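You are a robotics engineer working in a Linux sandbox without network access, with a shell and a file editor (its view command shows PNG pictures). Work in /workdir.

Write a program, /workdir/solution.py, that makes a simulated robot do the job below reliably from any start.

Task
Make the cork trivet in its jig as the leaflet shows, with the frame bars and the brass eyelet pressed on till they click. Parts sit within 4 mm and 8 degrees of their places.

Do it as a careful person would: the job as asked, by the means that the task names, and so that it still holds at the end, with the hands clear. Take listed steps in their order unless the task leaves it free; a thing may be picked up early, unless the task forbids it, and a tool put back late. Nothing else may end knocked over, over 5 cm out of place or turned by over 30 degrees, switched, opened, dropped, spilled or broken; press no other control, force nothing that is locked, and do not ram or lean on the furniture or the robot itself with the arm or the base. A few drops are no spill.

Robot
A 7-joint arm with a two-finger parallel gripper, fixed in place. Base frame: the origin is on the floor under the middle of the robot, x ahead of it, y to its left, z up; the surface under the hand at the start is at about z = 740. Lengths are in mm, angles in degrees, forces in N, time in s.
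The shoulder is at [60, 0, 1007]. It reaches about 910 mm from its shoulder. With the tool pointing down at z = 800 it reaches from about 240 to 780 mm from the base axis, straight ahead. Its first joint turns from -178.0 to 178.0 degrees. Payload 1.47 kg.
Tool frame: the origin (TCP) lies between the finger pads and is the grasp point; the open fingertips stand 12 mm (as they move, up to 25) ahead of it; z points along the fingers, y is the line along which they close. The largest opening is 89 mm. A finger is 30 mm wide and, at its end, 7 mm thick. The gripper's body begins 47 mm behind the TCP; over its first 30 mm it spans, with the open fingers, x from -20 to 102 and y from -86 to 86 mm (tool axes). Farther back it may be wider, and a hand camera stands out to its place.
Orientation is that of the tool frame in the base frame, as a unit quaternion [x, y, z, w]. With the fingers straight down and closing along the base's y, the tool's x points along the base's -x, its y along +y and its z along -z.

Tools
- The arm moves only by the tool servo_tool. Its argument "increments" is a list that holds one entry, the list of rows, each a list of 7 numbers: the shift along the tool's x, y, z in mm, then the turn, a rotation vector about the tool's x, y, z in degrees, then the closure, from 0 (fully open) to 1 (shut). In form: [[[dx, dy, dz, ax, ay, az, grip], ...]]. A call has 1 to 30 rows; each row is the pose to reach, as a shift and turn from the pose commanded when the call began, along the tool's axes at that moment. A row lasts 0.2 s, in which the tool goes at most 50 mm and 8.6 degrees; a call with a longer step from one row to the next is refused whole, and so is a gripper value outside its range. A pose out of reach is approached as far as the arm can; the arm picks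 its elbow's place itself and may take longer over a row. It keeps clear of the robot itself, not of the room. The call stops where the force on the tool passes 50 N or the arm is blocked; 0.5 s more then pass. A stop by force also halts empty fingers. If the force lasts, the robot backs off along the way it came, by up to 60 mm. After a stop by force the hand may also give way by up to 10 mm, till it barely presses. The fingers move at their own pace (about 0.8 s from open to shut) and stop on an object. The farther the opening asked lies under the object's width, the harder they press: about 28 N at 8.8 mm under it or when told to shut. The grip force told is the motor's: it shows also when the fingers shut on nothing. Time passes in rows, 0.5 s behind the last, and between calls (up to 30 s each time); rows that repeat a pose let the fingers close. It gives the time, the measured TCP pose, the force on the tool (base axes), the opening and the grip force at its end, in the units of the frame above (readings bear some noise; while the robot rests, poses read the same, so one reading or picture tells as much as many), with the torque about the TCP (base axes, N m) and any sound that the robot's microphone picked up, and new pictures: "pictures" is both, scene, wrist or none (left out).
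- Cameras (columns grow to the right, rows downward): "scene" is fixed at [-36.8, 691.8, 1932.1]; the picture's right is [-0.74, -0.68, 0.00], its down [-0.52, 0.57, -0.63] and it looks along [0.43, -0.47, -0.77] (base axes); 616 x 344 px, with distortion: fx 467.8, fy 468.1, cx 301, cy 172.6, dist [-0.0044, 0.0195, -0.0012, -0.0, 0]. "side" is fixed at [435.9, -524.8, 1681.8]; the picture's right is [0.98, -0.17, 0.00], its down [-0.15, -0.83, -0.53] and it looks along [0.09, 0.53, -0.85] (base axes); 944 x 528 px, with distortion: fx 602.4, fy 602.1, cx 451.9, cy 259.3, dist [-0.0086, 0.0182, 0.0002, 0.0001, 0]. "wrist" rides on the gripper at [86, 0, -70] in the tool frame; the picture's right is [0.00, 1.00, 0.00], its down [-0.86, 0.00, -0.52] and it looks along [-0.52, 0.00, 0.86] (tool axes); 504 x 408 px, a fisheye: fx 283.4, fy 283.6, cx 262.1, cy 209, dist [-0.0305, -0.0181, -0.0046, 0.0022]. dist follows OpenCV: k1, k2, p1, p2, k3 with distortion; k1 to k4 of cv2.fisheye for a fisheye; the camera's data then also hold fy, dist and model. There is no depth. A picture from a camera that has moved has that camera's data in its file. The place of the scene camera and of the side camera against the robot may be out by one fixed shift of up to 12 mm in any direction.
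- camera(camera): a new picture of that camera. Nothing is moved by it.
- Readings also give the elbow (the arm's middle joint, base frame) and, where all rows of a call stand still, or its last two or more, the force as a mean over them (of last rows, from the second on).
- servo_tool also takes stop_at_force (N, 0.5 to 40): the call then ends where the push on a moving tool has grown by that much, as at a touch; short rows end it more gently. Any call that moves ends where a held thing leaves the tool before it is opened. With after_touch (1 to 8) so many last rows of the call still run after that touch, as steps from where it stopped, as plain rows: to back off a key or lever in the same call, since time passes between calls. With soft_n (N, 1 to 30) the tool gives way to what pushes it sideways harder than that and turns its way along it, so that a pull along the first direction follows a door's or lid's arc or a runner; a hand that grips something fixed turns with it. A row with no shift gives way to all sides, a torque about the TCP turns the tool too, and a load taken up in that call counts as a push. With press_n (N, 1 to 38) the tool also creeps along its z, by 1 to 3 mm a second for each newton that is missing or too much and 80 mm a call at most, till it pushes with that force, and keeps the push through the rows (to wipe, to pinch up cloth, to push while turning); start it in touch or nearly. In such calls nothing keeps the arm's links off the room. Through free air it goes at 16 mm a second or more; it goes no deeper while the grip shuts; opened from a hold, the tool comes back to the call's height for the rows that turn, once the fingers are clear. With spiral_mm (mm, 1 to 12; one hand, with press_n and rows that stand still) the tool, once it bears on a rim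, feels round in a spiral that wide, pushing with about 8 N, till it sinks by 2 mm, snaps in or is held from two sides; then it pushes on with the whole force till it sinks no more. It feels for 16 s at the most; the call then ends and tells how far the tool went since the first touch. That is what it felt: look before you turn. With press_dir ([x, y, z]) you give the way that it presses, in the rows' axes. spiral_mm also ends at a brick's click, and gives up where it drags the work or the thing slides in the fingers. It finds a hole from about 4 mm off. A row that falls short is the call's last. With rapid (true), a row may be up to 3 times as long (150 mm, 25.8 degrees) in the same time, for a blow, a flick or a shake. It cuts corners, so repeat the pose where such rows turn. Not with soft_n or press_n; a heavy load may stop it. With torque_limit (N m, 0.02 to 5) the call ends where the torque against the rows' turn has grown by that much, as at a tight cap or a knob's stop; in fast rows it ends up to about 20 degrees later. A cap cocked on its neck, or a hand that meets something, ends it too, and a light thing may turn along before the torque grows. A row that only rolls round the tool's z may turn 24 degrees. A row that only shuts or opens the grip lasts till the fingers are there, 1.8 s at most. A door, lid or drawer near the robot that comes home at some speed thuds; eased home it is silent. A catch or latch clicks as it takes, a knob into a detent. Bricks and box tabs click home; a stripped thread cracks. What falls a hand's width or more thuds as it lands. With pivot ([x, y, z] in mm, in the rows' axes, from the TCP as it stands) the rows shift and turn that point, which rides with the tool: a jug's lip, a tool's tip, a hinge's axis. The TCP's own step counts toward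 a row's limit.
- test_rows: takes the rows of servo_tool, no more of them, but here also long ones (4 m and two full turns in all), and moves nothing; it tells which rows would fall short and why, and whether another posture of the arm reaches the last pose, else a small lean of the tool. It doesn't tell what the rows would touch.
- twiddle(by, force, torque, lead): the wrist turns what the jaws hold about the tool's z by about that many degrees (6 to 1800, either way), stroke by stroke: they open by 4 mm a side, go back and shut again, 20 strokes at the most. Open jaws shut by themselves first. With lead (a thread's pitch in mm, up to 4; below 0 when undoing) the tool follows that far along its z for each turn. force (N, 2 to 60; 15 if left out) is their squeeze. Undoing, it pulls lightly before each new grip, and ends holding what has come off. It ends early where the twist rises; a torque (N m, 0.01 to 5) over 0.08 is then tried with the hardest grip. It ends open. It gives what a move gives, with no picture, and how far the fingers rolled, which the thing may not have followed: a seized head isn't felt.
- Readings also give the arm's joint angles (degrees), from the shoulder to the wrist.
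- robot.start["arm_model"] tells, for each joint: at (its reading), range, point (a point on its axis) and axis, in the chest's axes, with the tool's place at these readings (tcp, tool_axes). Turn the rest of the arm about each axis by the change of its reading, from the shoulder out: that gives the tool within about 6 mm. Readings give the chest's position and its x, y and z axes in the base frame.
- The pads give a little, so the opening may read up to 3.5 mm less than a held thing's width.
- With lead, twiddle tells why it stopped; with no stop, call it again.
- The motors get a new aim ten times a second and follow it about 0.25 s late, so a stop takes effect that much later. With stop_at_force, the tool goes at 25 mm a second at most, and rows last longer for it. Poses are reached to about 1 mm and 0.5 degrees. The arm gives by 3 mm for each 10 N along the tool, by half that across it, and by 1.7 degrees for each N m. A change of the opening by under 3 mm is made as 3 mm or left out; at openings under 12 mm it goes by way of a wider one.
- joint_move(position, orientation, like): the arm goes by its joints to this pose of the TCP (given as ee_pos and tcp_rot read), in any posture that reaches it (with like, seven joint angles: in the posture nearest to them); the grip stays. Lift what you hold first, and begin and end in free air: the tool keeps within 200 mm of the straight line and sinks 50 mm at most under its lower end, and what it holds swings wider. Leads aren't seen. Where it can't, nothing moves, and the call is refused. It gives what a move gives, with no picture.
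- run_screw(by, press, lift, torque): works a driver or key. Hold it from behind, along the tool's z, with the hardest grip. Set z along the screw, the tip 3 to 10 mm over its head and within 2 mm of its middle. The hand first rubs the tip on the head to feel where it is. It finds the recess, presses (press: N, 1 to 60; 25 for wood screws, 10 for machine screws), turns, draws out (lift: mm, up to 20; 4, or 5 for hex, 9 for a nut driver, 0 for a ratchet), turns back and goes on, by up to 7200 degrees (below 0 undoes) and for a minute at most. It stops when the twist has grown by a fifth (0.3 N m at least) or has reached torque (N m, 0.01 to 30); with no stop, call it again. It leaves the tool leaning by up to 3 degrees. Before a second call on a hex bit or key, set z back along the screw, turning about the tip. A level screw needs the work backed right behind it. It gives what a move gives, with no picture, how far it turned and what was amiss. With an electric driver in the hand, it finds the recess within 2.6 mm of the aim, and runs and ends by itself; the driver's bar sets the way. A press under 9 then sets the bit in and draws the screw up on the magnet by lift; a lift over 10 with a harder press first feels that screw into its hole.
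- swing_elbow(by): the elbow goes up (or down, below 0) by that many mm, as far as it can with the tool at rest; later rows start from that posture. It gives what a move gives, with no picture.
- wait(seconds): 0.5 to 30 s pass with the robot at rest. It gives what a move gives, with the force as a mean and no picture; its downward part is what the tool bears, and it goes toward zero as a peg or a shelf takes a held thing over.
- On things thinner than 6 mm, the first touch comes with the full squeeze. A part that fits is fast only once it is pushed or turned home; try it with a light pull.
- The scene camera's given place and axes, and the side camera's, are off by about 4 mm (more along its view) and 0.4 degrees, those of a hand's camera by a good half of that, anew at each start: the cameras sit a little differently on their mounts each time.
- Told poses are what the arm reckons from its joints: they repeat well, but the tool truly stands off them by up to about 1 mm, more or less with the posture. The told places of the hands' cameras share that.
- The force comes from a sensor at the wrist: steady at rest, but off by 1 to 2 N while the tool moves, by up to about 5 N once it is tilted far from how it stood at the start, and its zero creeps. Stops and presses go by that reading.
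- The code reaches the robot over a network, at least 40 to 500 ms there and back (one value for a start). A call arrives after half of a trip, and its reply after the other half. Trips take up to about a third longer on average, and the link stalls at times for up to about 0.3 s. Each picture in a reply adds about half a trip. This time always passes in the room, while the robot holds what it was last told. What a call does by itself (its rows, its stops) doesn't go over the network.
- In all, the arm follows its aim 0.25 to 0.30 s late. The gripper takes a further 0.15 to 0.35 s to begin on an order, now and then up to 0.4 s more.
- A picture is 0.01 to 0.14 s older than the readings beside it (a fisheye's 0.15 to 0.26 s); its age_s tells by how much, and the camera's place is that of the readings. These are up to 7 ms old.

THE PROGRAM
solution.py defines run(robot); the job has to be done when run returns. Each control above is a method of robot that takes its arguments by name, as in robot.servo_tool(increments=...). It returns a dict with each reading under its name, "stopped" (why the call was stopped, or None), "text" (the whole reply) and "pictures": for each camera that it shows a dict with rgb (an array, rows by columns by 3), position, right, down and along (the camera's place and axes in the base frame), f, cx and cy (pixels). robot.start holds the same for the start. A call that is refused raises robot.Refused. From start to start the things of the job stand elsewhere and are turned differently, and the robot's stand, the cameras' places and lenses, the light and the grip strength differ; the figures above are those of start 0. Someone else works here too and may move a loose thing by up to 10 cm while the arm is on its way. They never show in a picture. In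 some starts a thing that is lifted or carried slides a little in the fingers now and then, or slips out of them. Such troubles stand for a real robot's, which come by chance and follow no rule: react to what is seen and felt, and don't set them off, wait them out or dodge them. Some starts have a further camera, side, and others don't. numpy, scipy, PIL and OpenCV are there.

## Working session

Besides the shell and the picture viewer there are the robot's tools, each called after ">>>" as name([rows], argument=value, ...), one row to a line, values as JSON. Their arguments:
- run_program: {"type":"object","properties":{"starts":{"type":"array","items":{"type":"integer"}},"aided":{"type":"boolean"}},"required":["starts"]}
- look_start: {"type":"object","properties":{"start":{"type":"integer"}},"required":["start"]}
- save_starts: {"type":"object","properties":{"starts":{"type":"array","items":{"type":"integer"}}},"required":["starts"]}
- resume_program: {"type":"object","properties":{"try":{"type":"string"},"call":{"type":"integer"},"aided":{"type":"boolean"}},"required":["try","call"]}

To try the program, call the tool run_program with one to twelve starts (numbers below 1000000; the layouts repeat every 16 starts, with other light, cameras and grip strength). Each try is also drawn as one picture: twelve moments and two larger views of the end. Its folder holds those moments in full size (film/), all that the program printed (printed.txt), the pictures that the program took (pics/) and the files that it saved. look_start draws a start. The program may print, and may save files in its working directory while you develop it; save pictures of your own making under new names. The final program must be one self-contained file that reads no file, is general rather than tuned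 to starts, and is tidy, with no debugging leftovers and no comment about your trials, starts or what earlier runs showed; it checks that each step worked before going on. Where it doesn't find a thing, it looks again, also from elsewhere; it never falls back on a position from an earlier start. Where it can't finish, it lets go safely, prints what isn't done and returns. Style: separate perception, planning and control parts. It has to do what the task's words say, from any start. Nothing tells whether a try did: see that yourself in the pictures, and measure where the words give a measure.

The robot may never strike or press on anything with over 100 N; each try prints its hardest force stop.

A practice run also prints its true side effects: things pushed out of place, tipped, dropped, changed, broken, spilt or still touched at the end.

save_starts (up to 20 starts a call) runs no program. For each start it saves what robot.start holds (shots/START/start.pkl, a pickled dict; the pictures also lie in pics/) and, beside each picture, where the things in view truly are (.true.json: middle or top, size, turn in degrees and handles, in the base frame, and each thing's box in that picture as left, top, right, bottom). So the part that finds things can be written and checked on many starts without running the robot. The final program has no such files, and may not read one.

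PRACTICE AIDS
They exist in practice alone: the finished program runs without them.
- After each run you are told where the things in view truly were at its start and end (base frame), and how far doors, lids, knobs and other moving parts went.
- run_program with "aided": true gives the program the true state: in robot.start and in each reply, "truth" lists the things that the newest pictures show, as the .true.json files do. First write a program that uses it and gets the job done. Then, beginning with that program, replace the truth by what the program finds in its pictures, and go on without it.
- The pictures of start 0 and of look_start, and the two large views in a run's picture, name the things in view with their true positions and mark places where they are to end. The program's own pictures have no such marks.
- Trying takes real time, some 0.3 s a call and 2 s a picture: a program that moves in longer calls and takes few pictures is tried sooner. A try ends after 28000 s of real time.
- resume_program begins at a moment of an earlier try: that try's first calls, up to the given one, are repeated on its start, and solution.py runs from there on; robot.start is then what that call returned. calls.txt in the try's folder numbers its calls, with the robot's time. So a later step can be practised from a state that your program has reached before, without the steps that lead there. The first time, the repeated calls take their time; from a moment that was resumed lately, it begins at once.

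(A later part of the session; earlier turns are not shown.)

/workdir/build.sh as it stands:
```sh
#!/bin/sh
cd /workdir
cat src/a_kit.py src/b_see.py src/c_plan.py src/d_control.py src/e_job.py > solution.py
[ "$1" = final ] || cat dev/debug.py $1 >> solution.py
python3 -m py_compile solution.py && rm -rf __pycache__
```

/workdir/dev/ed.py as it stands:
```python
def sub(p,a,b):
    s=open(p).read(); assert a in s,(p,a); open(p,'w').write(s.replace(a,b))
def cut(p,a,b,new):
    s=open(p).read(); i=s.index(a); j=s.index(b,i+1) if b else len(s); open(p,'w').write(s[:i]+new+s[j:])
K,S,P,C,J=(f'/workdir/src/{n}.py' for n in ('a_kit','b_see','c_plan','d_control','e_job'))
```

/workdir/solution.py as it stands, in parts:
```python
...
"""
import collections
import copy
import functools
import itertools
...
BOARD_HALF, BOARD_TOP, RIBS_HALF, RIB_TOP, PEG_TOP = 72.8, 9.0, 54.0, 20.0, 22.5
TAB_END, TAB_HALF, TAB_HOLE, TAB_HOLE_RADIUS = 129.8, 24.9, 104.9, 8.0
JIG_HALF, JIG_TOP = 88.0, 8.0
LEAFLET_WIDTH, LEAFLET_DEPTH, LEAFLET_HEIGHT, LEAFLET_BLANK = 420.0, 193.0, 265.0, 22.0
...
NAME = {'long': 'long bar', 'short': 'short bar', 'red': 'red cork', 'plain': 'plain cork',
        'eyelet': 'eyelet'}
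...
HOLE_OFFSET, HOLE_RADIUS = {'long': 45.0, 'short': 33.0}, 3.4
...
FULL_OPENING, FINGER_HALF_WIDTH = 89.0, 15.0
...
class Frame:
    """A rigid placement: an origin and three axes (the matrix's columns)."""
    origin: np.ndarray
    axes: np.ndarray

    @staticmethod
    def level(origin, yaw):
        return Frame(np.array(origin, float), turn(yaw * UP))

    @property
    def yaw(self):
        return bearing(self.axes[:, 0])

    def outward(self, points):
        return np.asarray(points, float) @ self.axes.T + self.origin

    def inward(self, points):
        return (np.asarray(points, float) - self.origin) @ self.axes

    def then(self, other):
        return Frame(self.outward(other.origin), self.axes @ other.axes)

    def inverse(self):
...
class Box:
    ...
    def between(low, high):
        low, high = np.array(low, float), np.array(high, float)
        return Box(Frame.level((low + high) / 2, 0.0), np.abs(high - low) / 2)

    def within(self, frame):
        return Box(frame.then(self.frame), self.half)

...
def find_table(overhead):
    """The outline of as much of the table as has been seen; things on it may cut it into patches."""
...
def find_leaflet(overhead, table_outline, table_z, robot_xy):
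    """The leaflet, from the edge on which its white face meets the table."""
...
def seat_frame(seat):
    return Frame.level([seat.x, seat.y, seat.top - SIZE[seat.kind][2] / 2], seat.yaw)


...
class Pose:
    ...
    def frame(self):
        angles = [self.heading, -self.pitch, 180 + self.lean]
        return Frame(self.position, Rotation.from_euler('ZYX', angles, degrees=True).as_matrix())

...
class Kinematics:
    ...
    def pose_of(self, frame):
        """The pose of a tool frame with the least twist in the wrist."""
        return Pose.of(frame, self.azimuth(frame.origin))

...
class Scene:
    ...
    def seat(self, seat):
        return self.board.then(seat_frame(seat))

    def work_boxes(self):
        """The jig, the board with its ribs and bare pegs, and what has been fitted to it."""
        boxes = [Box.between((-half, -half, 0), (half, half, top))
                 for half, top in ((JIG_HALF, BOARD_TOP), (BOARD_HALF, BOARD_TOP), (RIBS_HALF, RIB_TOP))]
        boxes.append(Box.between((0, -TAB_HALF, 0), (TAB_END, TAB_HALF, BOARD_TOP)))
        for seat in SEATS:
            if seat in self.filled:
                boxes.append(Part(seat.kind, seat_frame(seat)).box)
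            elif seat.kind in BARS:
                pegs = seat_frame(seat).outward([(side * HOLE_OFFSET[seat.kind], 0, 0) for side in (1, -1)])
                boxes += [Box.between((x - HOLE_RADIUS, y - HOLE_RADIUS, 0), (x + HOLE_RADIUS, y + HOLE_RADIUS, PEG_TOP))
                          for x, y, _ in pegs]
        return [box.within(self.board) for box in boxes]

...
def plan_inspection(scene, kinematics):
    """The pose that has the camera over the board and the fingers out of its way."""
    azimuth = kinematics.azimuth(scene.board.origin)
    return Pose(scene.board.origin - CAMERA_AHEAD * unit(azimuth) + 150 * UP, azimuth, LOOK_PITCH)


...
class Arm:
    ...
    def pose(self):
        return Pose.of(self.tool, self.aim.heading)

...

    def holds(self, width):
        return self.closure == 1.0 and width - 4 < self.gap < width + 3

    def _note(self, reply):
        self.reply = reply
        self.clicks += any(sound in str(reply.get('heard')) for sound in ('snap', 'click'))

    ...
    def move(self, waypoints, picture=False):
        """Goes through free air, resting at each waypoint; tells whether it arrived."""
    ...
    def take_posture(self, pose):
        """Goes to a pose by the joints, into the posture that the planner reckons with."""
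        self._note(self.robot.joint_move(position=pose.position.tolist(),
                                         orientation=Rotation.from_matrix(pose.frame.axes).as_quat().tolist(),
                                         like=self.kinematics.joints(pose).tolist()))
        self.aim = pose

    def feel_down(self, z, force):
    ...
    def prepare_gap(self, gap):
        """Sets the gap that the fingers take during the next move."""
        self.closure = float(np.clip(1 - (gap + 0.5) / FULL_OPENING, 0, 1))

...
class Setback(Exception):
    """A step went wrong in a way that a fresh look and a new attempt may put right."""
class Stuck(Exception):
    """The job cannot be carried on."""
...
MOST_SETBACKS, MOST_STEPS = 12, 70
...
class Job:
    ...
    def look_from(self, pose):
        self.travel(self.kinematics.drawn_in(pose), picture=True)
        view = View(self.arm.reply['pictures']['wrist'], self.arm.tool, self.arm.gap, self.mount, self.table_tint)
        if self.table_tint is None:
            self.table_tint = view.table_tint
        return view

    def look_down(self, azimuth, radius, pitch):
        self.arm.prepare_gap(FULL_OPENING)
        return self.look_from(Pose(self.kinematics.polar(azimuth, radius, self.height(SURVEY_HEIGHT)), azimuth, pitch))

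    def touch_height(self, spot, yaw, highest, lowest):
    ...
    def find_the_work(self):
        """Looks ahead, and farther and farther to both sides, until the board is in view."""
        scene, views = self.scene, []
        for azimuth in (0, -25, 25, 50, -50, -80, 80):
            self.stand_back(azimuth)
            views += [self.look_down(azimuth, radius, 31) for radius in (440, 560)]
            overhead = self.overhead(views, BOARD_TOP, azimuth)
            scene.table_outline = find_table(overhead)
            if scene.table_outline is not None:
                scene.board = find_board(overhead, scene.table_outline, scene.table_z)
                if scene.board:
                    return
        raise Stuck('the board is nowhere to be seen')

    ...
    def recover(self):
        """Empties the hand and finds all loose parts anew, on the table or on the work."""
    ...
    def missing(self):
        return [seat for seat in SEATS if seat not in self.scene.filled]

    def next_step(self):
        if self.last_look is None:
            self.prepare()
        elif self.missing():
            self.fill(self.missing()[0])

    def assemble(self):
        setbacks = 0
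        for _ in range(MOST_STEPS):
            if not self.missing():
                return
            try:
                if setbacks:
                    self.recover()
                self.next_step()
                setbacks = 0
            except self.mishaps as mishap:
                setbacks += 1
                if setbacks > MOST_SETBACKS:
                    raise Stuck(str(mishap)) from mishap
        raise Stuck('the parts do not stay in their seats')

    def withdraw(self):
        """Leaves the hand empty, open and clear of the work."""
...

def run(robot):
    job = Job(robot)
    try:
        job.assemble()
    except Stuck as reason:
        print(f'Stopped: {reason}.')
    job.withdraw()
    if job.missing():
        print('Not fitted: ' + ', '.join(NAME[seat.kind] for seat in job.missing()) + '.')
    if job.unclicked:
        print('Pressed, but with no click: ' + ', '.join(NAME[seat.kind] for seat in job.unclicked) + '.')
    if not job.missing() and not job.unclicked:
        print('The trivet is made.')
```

```bash
cd /workdir && python3 - <<'E'
exec(open('/workdir/dev/ed.py').read())
sub(K,"JIG_HALF, JIG_TOP = 88.0, 8.0","JIG_HALF = 88.0")
sub(P,"""                pegs = seat_frame(seat).outward([(side * HOLE_OFFSET[seat.kind], 0, 0) for side in (1, -1)])
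                boxes += [Box.between((x - HOLE_RADIUS, y - HOLE_RADIUS, 0), (x + HOLE_RADIUS, y + HOLE_RADIUS, PEG_TOP))
                          for x, y, _ in pegs]
""","""                peg = Box.between((-HOLE_RADIUS, -HOLE_RADIUS, 0), (HOLE_RADIUS, HOLE_RADIUS, PEG_TOP))
                holes = seat_frame(seat).outward([(side * HOLE_OFFSET[seat.kind], 0, 0) for side in (1, -1)])
                boxes += [peg.within(Frame.level([x, y, 0], 0)) for x, y, _ in holes]
""")
sub(C,'''        """Goes to a pose by the joints, into the posture that the planner reckons with."""
        self._note(self.robot.joint_move(position=pose.position.tolist(),
                                         orientation=Rotation.from_matrix(pose.frame.axes).as_quat().tolist(),
                                         like=self.kinematics.joints(pose).tolist()))
        self.aim = pose
''','''        """Goes to a pose, if it can by the joints and into the posture that the planner reckons with."""
        joints = self.kinematics.joints(pose)
        if joints is not None:
            with contextlib.suppress(self.robot.Refused):
                self._note(self.robot.joint_move(
                    position=pose.position.tolist(), like=joints.tolist(),
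                    orientation=Rotation.from_matrix(pose.frame.axes).as_quat().tolist()))
                self.aim = self.kinematics.pose_of(self.tool) if self.reply['stopped'] else pose
                return
        self.move([pose])
''')
sub(C,'''    def holds(self, width):''','''    @property
    def contorted(self):
        """Whether the upper arm has crept far round its own axis."""
        return abs(self.reply['joint angles'][2]) > 40

    def holds(self, width):''')
sub(K,"import collections\n","import collections\nimport contextlib\n")
sub(J,'''        self.arm.prepare_gap(FULL_OPENING)
        return self.look_from(plan_inspection(self.scene, self.kinematics))
''','''        """Looks at the whole work, from a pose at which the arm can also straighten its posture."""
        self.arm.prepare_gap(FULL_OPENING)
        view = self.look_from(plan_inspection(self.scene, self.kinematics))
        if self.arm.contorted:
            self.arm.take_posture(self.arm.aim)
        return view
''')
sub(J,'''        scene.table_outline = find_table(overhead)
        scene.leaflet = find_leaflet(''','''        outline = find_table(overhead)
        if outline is None:
            raise Setback('the table is not made out')
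        scene.table_outline = outline
        scene.leaflet = find_leaflet(''')
sub(J,'''        setbacks = 0
        for _ in range(MOST_STEPS):
            if not self.missing():
                return
            try:
                if setbacks:
                    self.recover()
                self.next_step()
                setbacks = 0
            except self.mishaps as mishap:
                setbacks += 1
                if setbacks > MOST_SETBACKS:
                    raise Stuck(str(mishap)) from mishap
        raise''','''        setbacks = 0
        for _ in range(MOST_STEPS):
            try:
                if setbacks:
                    self.recover()
                self.next_step()
                setbacks = 0
            except self.mishaps as mishap:
                setbacks += 1
                if setbacks > MOST_SETBACKS:
                    raise Stuck(str(mishap)) from mishap
                print(f'Trying again: {mishap}.')
            if not self.missing():
                return
        raise''')
s=open(J).read(); i=s.index("def run(robot):")
s=s[:i].rstrip('\n')+'''

    def report(self):
        for fault, seats in (('Not fitted', self.missing()), ('Pressed, but with no click', self.unclicked)):
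            if seats:
                print(f"{fault}: {', '.join(NAME[seat.kind] for seat in seats)}.")
        if not self.missing() and not self.unclicked:
            print('The trivet is made.')


def run(robot):
    job = Job(robot)
    try:
        job.assemble()
    except Stuck as reason:
        print(f'Stopped: {reason}.')
    finally:
        job.withdraw()
        job.report()
'''
open(J,'w').write(s)
E
./build.sh final && python3 dev/unused.py && tail -60 solution.py
```

```text
never read: ['_', '__init__', 'run']
long eyelet_as_it_lies 37
undefined set()
        self.stand_back(self.work_azimuth)
        self.survey(SURVEY_RINGS[:1])
        if self.lacking():
            self.rescue(self.lacking()[0])
            self.survey(SURVEY_RINGS)

    # ---- the whole job ---------------------------------------------------------------

    def missing(self):
        return [seat for seat in SEATS if seat not in self.scene.filled]

    def next_step(self):
        if self.last_look is None:
            self.prepare()
        elif self.missing():
            self.fill(self.missing()[0])

    def assemble(self):
        setbacks = 0
        for _ in range(MOST_STEPS):
            try:
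                if setbacks:
                    self.recover()
                self.next_step()
                setbacks = 0
            except self.mishaps as mishap:
                setbacks += 1
                if setbacks > MOST_SETBACKS:
                    raise Stuck(str(mishap)) from mishap
                print(f'Trying again: {mishap}.')
            if not self.missing():
                return
        raise Stuck('the parts do not stay in their seats')

    def withdraw(self):
        """Leaves the hand empty, open and clear of the work."""
        try:
            self.free_the_hand()
            self.arm.prepare_gap(FULL_OPENING)
            self.stand_back()
        except (Stuck, *self.mishaps) as mishap:
            print(f'The hand could not be withdrawn: {mishap}.')

    def report(self):
        for fault, seats in (('Not fitted', self.missing()), ('Pressed, but with no click', self.unclicked)):
            if seats:
                print(f"{fault}: {', '.join(NAME[seat.kind] for seat in seats)}.")
        if not self.missing() and not self.unclicked:
            print('The trivet is made.')


def run(robot):
    job = Job(robot)
    try:
        job.assemble()
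    except Stuck as reason:
        print(f'Stopped: {reason}.')
    finally:
        job.withdraw()
        job.report()
```

```bash
cd /workdir && ./build.sh && df -h /workdir | tail -1 && du -sh runs
```

```text
/dev/vda        252G  2.9G   79G   4% /
1.4G	runs
```

>>> run_program(starts=[71,64,66,67,69,70,72,73])

```text
start 71: the program ran to its end; ended at 558 s after 220 calls; force stops 0; side effects: none; picture: runs/020_start71/film.png
truly, at the start (base frame, mm): red stained cork middle [459.0, -238.0, 752.0], turned -83.0 degrees; red stained cork middle [543.0, -357.0, 752.0], turned -91.0 degrees; red stained cork middle [621.0, -345.0, 752.0], turned -74.0 degrees; red stained cork middle [702.0, -274.0, 752.0], turned -100.0 degrees; plain cork middle [488.0, -327.0, 752.0], turned -94.0 degrees; plain cork middle [579.0, -254.0, 752.0], turned -72.0 degrees; plain cork middle [647.0, -232.0, 752.0], turned -84.0 degrees; plain cork middle [687.0, -357.0, 752.0], turned -93.0 degrees; long frame bar middle [449.0, 96.0, 748.0], turned 84.0 degrees; short frame bar middle [749.0, 191.0, 748.0], turned 81.0 degrees; long frame bar middle [792.0, 380.0, 748.0], turned -166.0 degrees; short frame bar middle [612.0, 95.0, 748.0], turned -87.0 degrees; brass eyelet middle [695.0, 142.0, 748.0], turned -64.0 degrees; trivet board middle [623.0, -53.0, 751.0], turned -96.0 degrees
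truly, at the end (base frame, mm): red stained cork middle [638.0, -56.0, 761.0], turned -96.0 degrees; red stained cork middle [615.0, 3.0, 761.0], turned -96.0 degrees; red stained cork middle [588.0, 8.0, 761.0], turned -96.0 degrees; red stained cork middle [666.0, -57.0, 761.0], turned 84.0 degrees; plain cork middle [594.0, -66.0, 761.0], turned 174.0 degrees; plain cork middle [655.0, -14.0, 761.0], turned -6.0 degrees; plain cork middle [660.0, 13.0, 761.0], turned -6.0 degrees; plain cork middle [598.0, -38.0, 761.0], turned 174.0 degrees; long frame bar middle [691.0, -32.0, 757.0], turned 84.0 degrees; short frame bar middle [620.0, -89.0, 757.0], turned 84.0 degrees; long frame bar middle [563.0, -19.0, 757.0], turned -96.0 degrees; short frame bar middle [633.0, 38.0, 757.0], turned -96.0 degrees; brass eyelet middle [616.0, -130.0, 750.0], turned -84.0 degrees; trivet board middle [624.0, -54.0, 751.0], turned -96.0 degrees
The trivet is made.

start 64: the program ran to its end; ended at 539 s after 223 calls; force stops 0; side effects: none; picture: runs/020_start64/film.png
truly, at the start (base frame, mm): red stained cork middle [508.0, -202.0, 752.0], turned -104.0 degrees; red stained cork middle [621.0, -288.0, 752.0], turned -99.0 degrees; red stained cork middle [674.0, -277.0, 752.0], turned -89.0 degrees; red stained cork middle [758.0, -127.0, 752.0], turned -115.0 degrees; plain cork middle [435.0, -281.0, 752.0], turned -96.0 degrees; plain cork middle [632.0, -194.0, 752.0], turned -89.0 degrees; plain cork middle [692.0, -188.0, 752.0], turned -60.0 degrees; plain cork middle [724.0, -311.0, 752.0], turned -81.0 degrees; long frame bar middle [413.0, 38.0, 748.0], turned -87.0 degrees; short frame bar middle [398.0, 281.0, 748.0],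 turned -23.0 degrees; long frame bar middle [620.0, 247.0, 748.0], turned 148.0 degrees; short frame bar middle [713.0, 432.0, 748.0], turned -108.0 degrees; brass eyelet middle [717.0, 152.0, 748.0], turned 49.0 degrees; trivet board middle [640.0, -10.0, 751.0], turned -88.0 degrees
truly, at the end (base frame, mm): red stained cork middle [654.0, -10.0, 761.0], turned -88.0 degrees; red stained cork middle [623.0, 45.0, 761.0], turned -88.0 degrees; red stained cork middle [596.0, 43.0, 761.0], turned -88.0 degrees; red stained cork middle [682.0, -8.0, 761.0], turned 92.0 degrees; plain cork middle [611.0, -26.0, 761.0], turned -177.0 degrees; plain cork middle [664.0, 61.0, 761.0], turned 2.0 degrees; plain cork middle [665.0, 33.0, 761.0], turned 2.0 degrees; plain cork middle [611.0, 2.0, 761.0], turned -178.0 degrees; long frame bar middle [703.0, 20.0, 757.0], turned 92.0 degrees; short frame bar middle [637.0, 81.0, 757.0], turned -88.0 degrees; long frame bar middle [575.0, 15.0, 757.0], turned 92.0 degrees; short frame bar middle [641.0, -47.0, 757.0], turned -88.0 degrees; brass eyelet middle [642.0, -87.0, 750.0], turned 37.0 degrees; trivet board middle [640.0, -11.0, 751.0], turned -88.0 degrees
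The trivet is made.

start 66: the program ran to its end; ended at 600 s after 245 calls; force stops 0; side effects: none; picture: runs/020_start66/film.png
truly, at the start (base frame, mm): red stained cork middle [517.0, -214.0, 752.0], turned -83.0 degrees; red stained cork middle [621.0, -316.0, 752.0], turned -108.0 degrees; red stained cork middle [688.0, -319.0, 752.0], turned -83.0 degrees; red stained cork middle [748.0, -234.0, 752.0], turned -75.0 degrees; plain cork middle [563.0, -382.0, 752.0], turned -83.0 degrees; plain cork middle [486.0, -142.0, 752.0], turned -80.0 degrees; plain cork middle [621.0, -236.0, 752.0], turned -83.0 degrees; plain cork middle [757.0, -327.0, 752.0], turned -92.0 degrees; long frame bar middle [596.0, 108.0, 748.0], turned -7.0 degrees; short frame bar middle [728.0, 232.0, 748.0], turned 73.0 degrees; long frame bar middle [462.0, 377.0, 748.0], turned 25.0 degrees; short frame bar middle [471.0, -1.0, 748.0], turned -34.0 degrees; brass eyelet middle [453.0, 225.0, 748.0], turned 80.0 degrees; trivet board middle [636.0, -46.0, 751.0], turned -88.0 degrees
truly, at the end (base frame, mm): red stained cork middle [679.0, -43.0, 761.0], turned -90.0 degrees; red stained cork middle [651.0, -44.0, 761.0], turned -89.0 degrees; red stained cork middle [593.0, 9.0, 761.0], turned -89.0 degrees; red stained cork middle [621.0, 10.0, 761.0], turned 91.0 degrees; plain cork middle [609.0, -60.0, 761.0], turned -178.0 degrees; plain cork middle [663.0, 26.0, 761.0], turned 2.0 degrees; plain cork middle [664.0, -2.0, 761.0], turned -178.0 degrees; plain cork middle [607.0, -33.0, 761.0], turned -179.0 degrees; long frame bar middle [700.0, -16.0, 757.0], turned -89.0 degrees; short frame bar middle [637.0, -81.0, 757.0],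 turned 91.0 degrees; long frame bar middle [572.0, -19.0, 757.0], turned -89.0 degrees; short frame bar middle [634.0, 47.0, 757.0], turned -89.0 degrees; brass eyelet middle [638.0, -122.0, 750.0], turned 35.0 degrees; trivet board middle [637.0, -46.0, 751.0], turned -89.0 degrees
setback 44 the long bar is not where it was seen
Trying again: the long bar is not where it was seen.
The trivet is made.

start 67: the program ran to its end; ended at 534 s after 239 calls; force stops 0; side effects: none; picture: runs/020_start67/film.png
truly, at the start (base frame, mm): red stained cork middle [485.0, -29.0, 752.0], turned -57.0 degrees; red stained cork middle [651.0, -208.0, 752.0], turned -62.0 degrees; red stained cork middle [716.0, -193.0, 752.0], turned -89.0 degrees; red stained cork middle [808.0, -44.0, 752.0], turned -112.0 degrees; plain cork middle [550.0, -248.0, 752.0], turned -56.0 degrees; plain cork middle [636.0, -123.0, 752.0], turned -102.0 degrees; plain cork middle [700.0, -86.0, 752.0], turned -73.0 degrees; plain cork middle [887.0, -51.0, 752.0], turned -80.0 degrees; long frame bar middle [410.0, 131.0, 748.0], turned -45.0 degrees; short frame bar middle [576.0, 456.0, 748.0], turned 105.0 degrees; long frame bar middle [657.0, 277.0, 748.0], turned -129.0 degrees; short frame bar middle [771.0, 173.0, 748.0], turned -162.0 degrees; brass eyelet middle [553.0, 220.0, 748.0], turned 125.0 degrees
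truly, at the end (base frame, mm): red stained cork middle [695.0, 90.0, 761.0], turned -86.0 degrees; red stained cork middle [607.0, 139.0, 761.0], turned -86.0 degrees; red stained cork middle [667.0, 85.0, 761.0], turned -86.0 degrees; red stained cork middle [634.0, 142.0, 761.0], turned -87.0 degrees; plain cork middle [625.0, 69.0, 761.0], turned 4.0 degrees; plain cork middle [679.0, 130.0, 761.0], turned 4.0 degrees; plain cork middle [675.0, 157.0, 761.0], turned 3.0 degrees; plain cork middle [622.0, 97.0, 761.0], turned 4.0 degrees; long frame bar middle [587.0, 109.0, 757.0], turned 94.0 degrees; short frame bar middle [646.0, 177.0, 757.0], turned 94.0 degrees; long frame bar middle [715.0, 118.0, 757.0], turned -86.0 degrees; short frame bar middle [655.0, 50.0, 757.0], turned -86.0 degrees; brass eyelet middle [658.0, 9.0, 750.0], turned 102.0 degrees; trivet board middle [653.0, 85.0, 751.0], turned -86.0 degrees
The trivet is made.

start 69: the program ran to its end; ended at 556 s after 237 calls; force stops 0; side effects: none; picture: runs/020_start69/film.png
truly, at the start (base frame, mm): red stained cork middle [498.0, -122.0, 752.0], turned -95.0 degrees; red stained cork middle [501.0, -297.0, 752.0], turned -99.0 degrees; red stained cork middle [635.0, -312.0, 752.0], turned -84.0 degrees; red stained cork middle [742.0, -211.0, 752.0], turned -100.0 degrees; plain cork middle [446.0, -204.0, 752.0], turned -81.0 degrees; plain cork middle [567.0, -156.0, 752.0], turned -95.0 degrees; plain cork middle [693.0, -232.0, 752.0], turned -93.0 degrees; plain cork middle [761.0, -304.0, 752.0], turned -100.0 degrees; long frame bar middle [749.0, 338.0, 748.0], turned -143.0 degrees; short frame bar middle [422.0, 155.0, 748.0], turned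 7.0 degrees; long frame bar middle [628.0, 175.0, 748.0], turned -32.0 degrees; short frame bar middle [539.0, 371.0, 748.0], turned 72.0 degrees; brass eyelet middle [604.0, 303.0, 748.0], turned 76.0 degrees; trivet board middle [641.0, -11.0, 751.0], turned -89.0 degrees
truly, at the end (base frame, mm): red stained cork middle [684.0, -8.0, 761.0], turned -89.0 degrees; red stained cork middle [625.0, 46.0, 761.0], turned -89.0 degrees; red stained cork middle [597.0, 46.0, 761.0], turned -89.0 degrees; red stained cork middle [656.0, -8.0, 761.0], turned 92.0 degrees; plain cork middle [612.0, -25.0, 761.0], turned -179.0 degrees; plain cork middle [667.0, 62.0, 761.0], turned 1.0 degrees; plain cork middle [670.0, 33.0, 761.0], turned 1.0 degrees; plain cork middle [612.0, 3.0, 761.0], turned -179.0 degrees; long frame bar middle [576.0, 17.0, 757.0], turned -89.0 degrees; short frame bar middle [639.0, 82.0, 757.0], turned -89.0 degrees; long frame bar middle [704.0, 20.0, 757.0], turned 91.0 degrees; short frame bar middle [642.0, -46.0, 757.0], turned 91.0 degrees; brass eyelet middle [643.0, -87.0, 750.0], turned 34.0 degrees; trivet board middle [641.0, -10.0, 751.0], turned -89.0 degrees
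The trivet is made.

start 70: the program ran to its end; ended at 623 s after 249 calls; force stops 0; side effects: none; picture: runs/020_start70/film.png
truly, at the start (base frame, mm): red stained cork middle [535.0, -25.0, 752.0], turned -58.0 degrees; red stained cork middle [688.0, -171.0, 752.0], turned -54.0 degrees; red stained cork middle [759.0, -145.0, 752.0], turned -99.0 degrees; red stained cork middle [802.0, 32.0, 752.0], turned -79.0 degrees; plain cork middle [592.0, -156.0, 752.0], turned -53.0 degrees; plain cork middle [596.0, -42.0, 752.0], turned -83.0 degrees; plain cork middle [724.0, -46.0, 752.0], turned -66.0 degrees; plain cork middle [854.0, -103.0, 752.0], turned -74.0 degrees; long frame bar middle [523.0, 296.0, 748.0], turned 83.0 degrees; short frame bar middle [382.0, 457.0, 748.0], turned -21.0 degrees; long frame bar middle [766.0, 156.0, 748.0], turned -79.0 degrees; short frame bar middle [688.0, 401.0, 748.0], turned 24.0 degrees; brass eyelet middle [654.0, 334.0, 748.0], turned 101.0 degrees; trivet board middle [659.0, 125.0, 751.0], turned -77.0 degrees
truly, at the end (base frame, mm): red stained cork middle [699.0, 135.0, 761.0], turned -77.0 degrees; red stained cork middle [604.0, 169.0, 761.0], turned -77.0 degrees; red stained cork middle [672.0, 127.0, 761.0], turned -77.0 degrees; red stained cork middle [631.0, 176.0, 761.0], turned -76.0 degrees; plain cork middle [635.0, 105.0, 761.0], turned -167.0 degrees; plain cork middle [670.0, 200.0, 761.0], turned 13.0 degrees; plain cork middle [675.0, 173.0, 761.0], turned 13.0 degrees; plain cork middle [627.0, 132.0, 761.0], turned -166.0 degrees; long frame bar middle [714.0, 167.0, 757.0], turned 103.0 degrees; short frame bar middle [637.0, 215.0, 757.0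], turned -76.0 degrees; long frame bar middle [589.0, 138.0, 757.0], turned -77.0 degrees; short frame bar middle [666.0, 90.0, 757.0], turned -77.0 degrees; brass eyelet middle [676.0, 50.0, 750.0], turned 70.0 degrees; trivet board middle [658.0, 125.0, 751.0], turned -77.0 degrees
setback 105 the red cork is not where it was seen
Trying again: the red cork is not where it was seen.
The trivet is made.

start 72: the program ran to its end; ended at 662 s after 232 calls; force stops 0; side effects: none; picture: runs/020_start72/film.png
truly, at the start (base frame, mm): red stained cork middle [467.0, -274.0, 752.0], turned -110.0 degrees; red stained cork middle [556.0, -342.0, 752.0], turned -104.0 degrees; red stained cork middle [681.0, -442.0, 752.0], turned -75.0 degrees; red stained cork middle [742.0, -299.0, 752.0], turned -103.0 degrees; plain cork middle [535.0, -436.0, 752.0], turned -92.0 degrees; plain cork middle [525.0, -246.0, 752.0], turned -105.0 degrees; plain cork middle [689.0, -288.0, 752.0], turned -83.0 degrees; plain cork middle [745.0, -454.0, 752.0], turned -79.0 degrees; long frame bar middle [474.0, -81.0, 748.0], turned 18.0 degrees; short frame bar middle [517.0, 27.0, 748.0], turned -12.0 degrees; long frame bar middle [676.0, 139.0, 748.0], turned -6.0 degrees; short frame bar middle [728.0, 217.0, 748.0], turned -103.0 degrees; brass eyelet middle [685.0, 78.0, 748.0], turned 73.0 degrees; trivet board middle [648.0, -134.0, 751.0], turned -92.0 degrees
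truly, at the end (base frame, mm): red stained cork middle [691.0, -136.0, 761.0], turned -92.0 degrees; red stained cork middle [662.0, -135.0, 761.0], turned -91.0 degrees; red stained cork middle [635.0, -78.0, 761.0], turned 88.0 degrees; red stained cork middle [608.0, -75.0, 761.0], turned 88.0 degrees; plain cork middle [619.0, -148.0, 761.0], turned 179.0 degrees; plain cork middle [678.0, -92.0, 761.0], turned 178.0 degrees; plain cork middle [678.0, -65.0, 761.0], turned 178.0 degrees; plain cork middle [619.0, -120.0, 761.0], turned -2.0 degrees; long frame bar middle [713.0, -108.0, 757.0], turned -92.0 degrees; short frame bar middle [651.0, -42.0, 757.0], turned -92.0 degrees; long frame bar middle [585.0, -104.0, 757.0], turned -92.0 degrees; short frame bar middle [647.0, -170.0, 757.0], turned -92.0 degrees; brass eyelet middle [646.0, -211.0, 750.0], turned 55.0 degrees; trivet board middle [648.0, -135.0, 751.0], turned -92.0 degrees
The trivet is made.

start 73: the program ran to its end; ended at 725 s after 293 calls; force stops 0; side effects: none; picture: runs/020_start73/film.png
truly, at the start (base frame, mm): red stained cork middle [365.0, -284.0, 752.0], turned -170.0 degrees; red stained cork middle [290.0, -565.0, 752.0], turned -166.0 degrees; red stained cork middle [353.0, -461.0, 752.0], turned 177.0 degrees; red stained cork middle [451.0, -606.0, 752.0], turned -145.0 degrees; plain cork middle [294.0, -427.0, 752.0], turned -154.0 degrees; plain cork middle [416.0, -390.0, 752.0], turned -159.0 degrees; plain cork middle [380.0, -574.0, 752.0], turned -140.0 degrees; plain cork middle [312.0, -670.0, 752.0], turned 170.0 degrees; long frame bar middle [850.0, -80.0, 748.0], turned -120.0 degrees; short frame bar middle [666.0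, -349.0, 748.0], turned -163.0 degrees; long frame bar middle [742.0, -229.0, 748.0], turned 6.0 degrees; short frame bar middle [462.0, -225.0, 748.0], turned 71.0 degrees; brass eyelet middle [728.0, -121.0, 748.0], turned 51.0 degrees
truly, at the end (base frame, mm): red stained cork middle [560.0, -447.0, 761.0], turned -145.0 degrees; red stained cork middle [573.0, -370.0, 761.0], turned -145.0 degrees; red stained cork middle [574.0, -471.0, 761.0], turned -145.0 degrees; red stained cork middle [588.0, -392.0, 761.0], turned -145.0 degrees; plain cork middle [522.0, -420.0, 761.0], turned -56.0 degrees; plain cork middle [625.0, -420.0, 761.0], turned -55.0 degrees; plain cork middle [603.0, -437.0, 761.0], turned -55.0 degrees; plain cork middle [546.0, -405.0, 761.0], turned -55.0 degrees; long frame bar middle [537.0, -368.0, 757.0], turned -145.0 degrees; short frame bar middle [627.0, -384.0, 757.0], turned -145.0 degrees; long frame bar middle [611.0, -473.0, 757.0], turned 35.0 degrees; short frame bar middle [522.0, -457.0, 757.0], turned 35.0 degrees; brass eyelet middle [488.0, -480.0, 750.0], turned 36.0 degrees; trivet board middle [551.0, -436.0, 751.0], turned -145.0 degrees
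setback 52 a move was cut short (stopped in row 3: the held thing left the tool; the c
Trying again: a move was cut short (stopped in row 3: the held thing left the tool; the commanded pose is now the measured one).
setback 116 the red cork is not where it was seen
Trying again: the red cork is not where it was seen.
setback 130 a move was cut short (stopped in row 9: the held thing left the tool; the c
Trying again: a move was cut short (stopped in row 9: the held thing left the tool; the commanded pose is now the measured one).
setback 188 a move was cut short (stopped in row 4: the held thing left the tool; the c
Trying again: a move was cut short (stopped in row 4: the held thing left the tool; the commanded pose is now the measured one).
setback 263 a move was cut short (stopped in row 10: the held thing left the tool; the 
Trying again: a move was cut short (stopped in row 10: the held thing left the tool; the commanded pose is now the measured one).
The trivet is made.
```

```bash
cd /workdir && grep -B2 "SETBACK" runs/020_start73/log.txt | cut -c1-150; grep "PARTS\|STRAY" runs/020_start73/log.txt | cut -c1-260; grep -c "take_posture<inspect" runs/020_*/log.txt; grep -B1 -A1 "take_posture<inspect" runs/020_start71/log.txt | cut -c1-150; cat runs/020_start73/printed.txt | head -3; tail -3 runs/020_start73/calls.txt | cut -c1-300
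```

```text
      FIT measure_board<line_up  d [-0.49, -0.05, 0.0] [0.0, 0.0, 0.04] sup 0.85 at [574.6, -420.8, 740.5] -145.1 
 52 t 135.6 insert<fill<next_step              [538.2, -369.0, 801.0] [35.3, -0.2, 0.2] F [0.0, -0.2, 0.1] g 0.0 J [14, -11, 51, -66]   stopped in row
   !!! SETBACK a move was cut short (stopped in row 3: the held thing left the tool; the commanded pose is now the measured one)
--
      FIT measure_part<part_as_it_lies red d [0.0, 0.0, 0.0] [0.0, 0.0, 0.0] sup 0.0 at [449.5, -606.5, 752.5] 36.0 
      FIT measure_part<part_as_it_lies red d [0.0, 0.0, 0.0] [0.0, 0.0, 0.0] sup 0.0 at [449.5, -606.5, 752.5] 36.0 
   !!! SETBACK the red cork is not where it was seen
--
129 t 316.9 shut<grip<pick                     [351.6, -461.5, 778.3] [-93.3, 0.2, 0.0] F [0.2, -0.2, 0.0] g 49.0 J [-8, 6, 40, 31]   
130 t 319.4 travel<look_from<line_up           [502.8, -468.2, 824.0] [-67.4, 0.1, 0.1] F [-0.2, 0.0, 0.0] g 0.0 J [-3, 2, 58, 20] PIC  stopped in row
   !!! SETBACK a move was cut short (stopped in row 9: the held thing left the tool; the commanded pose is now the measured one)
--
187 t 460.0 shut<grip<pick                     [287.6, -599.6, 778.4] [-69.3, 0.1, 0.1] F [-0.1, -0.4, 0.3] g 49.0 J [-20, 18, 54, -10]   
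188 t 461.6 travel<look_from<line_up           [308.5, -584.8, 823.3] [-68.1, -0.0, -0.2] F [0.0, -0.3, 0.1] g 2.7 J [-21, 16, 58, -8] PIC  stopped in
   !!! SETBACK a move was cut short (stopped in row 4: the held thing left the tool; the commanded pose is now the measured one)
--
262 t 653.3 shut<grip<pick                     [728.4, -121.5, 776.0] [-12.7, -0.0, 0.1] F [-0.1, -0.4, 0.1] g 23.5 J [1, 0, 59, 3]   
263 t 655.9 travel<look_from<line_up           [622.0, -279.4, 821.5] [-24.7, 0.3, 0.2] F [0.2, -0.1, -0.4] g 0.0 J [-4, 3, 55, -4] PIC  stopped in ro
   !!! SETBACK a move was cut short (stopped in row 10: the held thing left the tool; the commanded pose is now the measured one)
      PARTS [('red', 449, -607, 36), ('red', 365, -283, 8), ('red', 289, -565, 12), ('red', 353, -463, 0), ('long', 849, -81, 60), ('long', 741, -231, 4), ('short', 665, -351, 108), ('short', 463, -227, 160), ('plain', 379, -575, 40), ('plain', 311, -671, 0), 
      PARTS [('red', 450, -606, 36), ('red', 366, -284, 8), ('red', 290, -566, 16), ('red', 354, -462, 0), ('short', 666, -348, 108), ('short', 464, -226, 160), ('plain', 380, -574, 40), ('plain', 312, -670, 0), ('plain', 416, -390, 16), ('plain', 294, -428, 2
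      STRAY long h 32.0 score 0.85 0.91 ([541.0, -371.0, 769.0], 36, 'on board', [-1.0, -60.0, 28.0])
      STRAY long h 22.5 score 0.81 0.9 ([539.0, -369.0, 759.0], 36, 'on board', [-0.0, -63.0, 19.0])
      PARTS [('red', 450, -606, 36), ('red', 366, -284, 8), ('red', 290, -564, 12), ('red', 352, -460, 0), ('short', 666, -350, 108), ('short', 464, -226, 160), ('plain', 312, -670, 0), ('plain', 380, -574, 40), ('plain', 416, -390, 20), ('plain', 294, -428, 2
      PARTS [('red', 417, -675, 40), ('red', 365, -283, 8), ('red', 289, -565, 12), ('red', 353, -461, 0), ('plain', 313, -671, 0), ('plain', 379, -575, 40), ('plain', 415, -391, 20), ('plain', 293, -427, 28), ('eyelet', 729, -123, 45)]
      PARTS [('red', 417, -675, 40), ('red', 365, -283, 8), ('red', 289, -565, 12), ('red', 335, -421, 68), ('plain', 379, -575, 40), ('plain', 311, -671, 0), ('plain', 417, -391, 20), ('plain', 293, -427, 28), ('eyelet', 729, -123, 0)]
      PARTS [('red', 273, -571, 28), ('plain', 379, -575, 40), ('plain', 311, -671, 0), ('plain', 415, -391, 20), ('plain', 291, -427, 28), ('eyelet', 729, -123, 0)]
      PARTS [('eyelet', 659, -233, 45)]
runs/020_start64/log.txt:0
runs/020_start66/log.txt:0
runs/020_start67/log.txt:0
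runs/020_start69/log.txt:0
runs/020_start70/log.txt:0
runs/020_start71/log.txt:0
runs/020_start72/log.txt:0
runs/020_start73/log.txt:0
setback 52 a move was cut short (stopped in row 3: the held thing left the tool; the c
Trying again: a move was cut short (stopped in row 3: the held thing left the tool; the commanded pose is now the measured one).
setback 116 the red cork is not where it was seen
291 720.7 s servo_tool
292 723.7 s servo_tool
293 724.9 s joint_move
```

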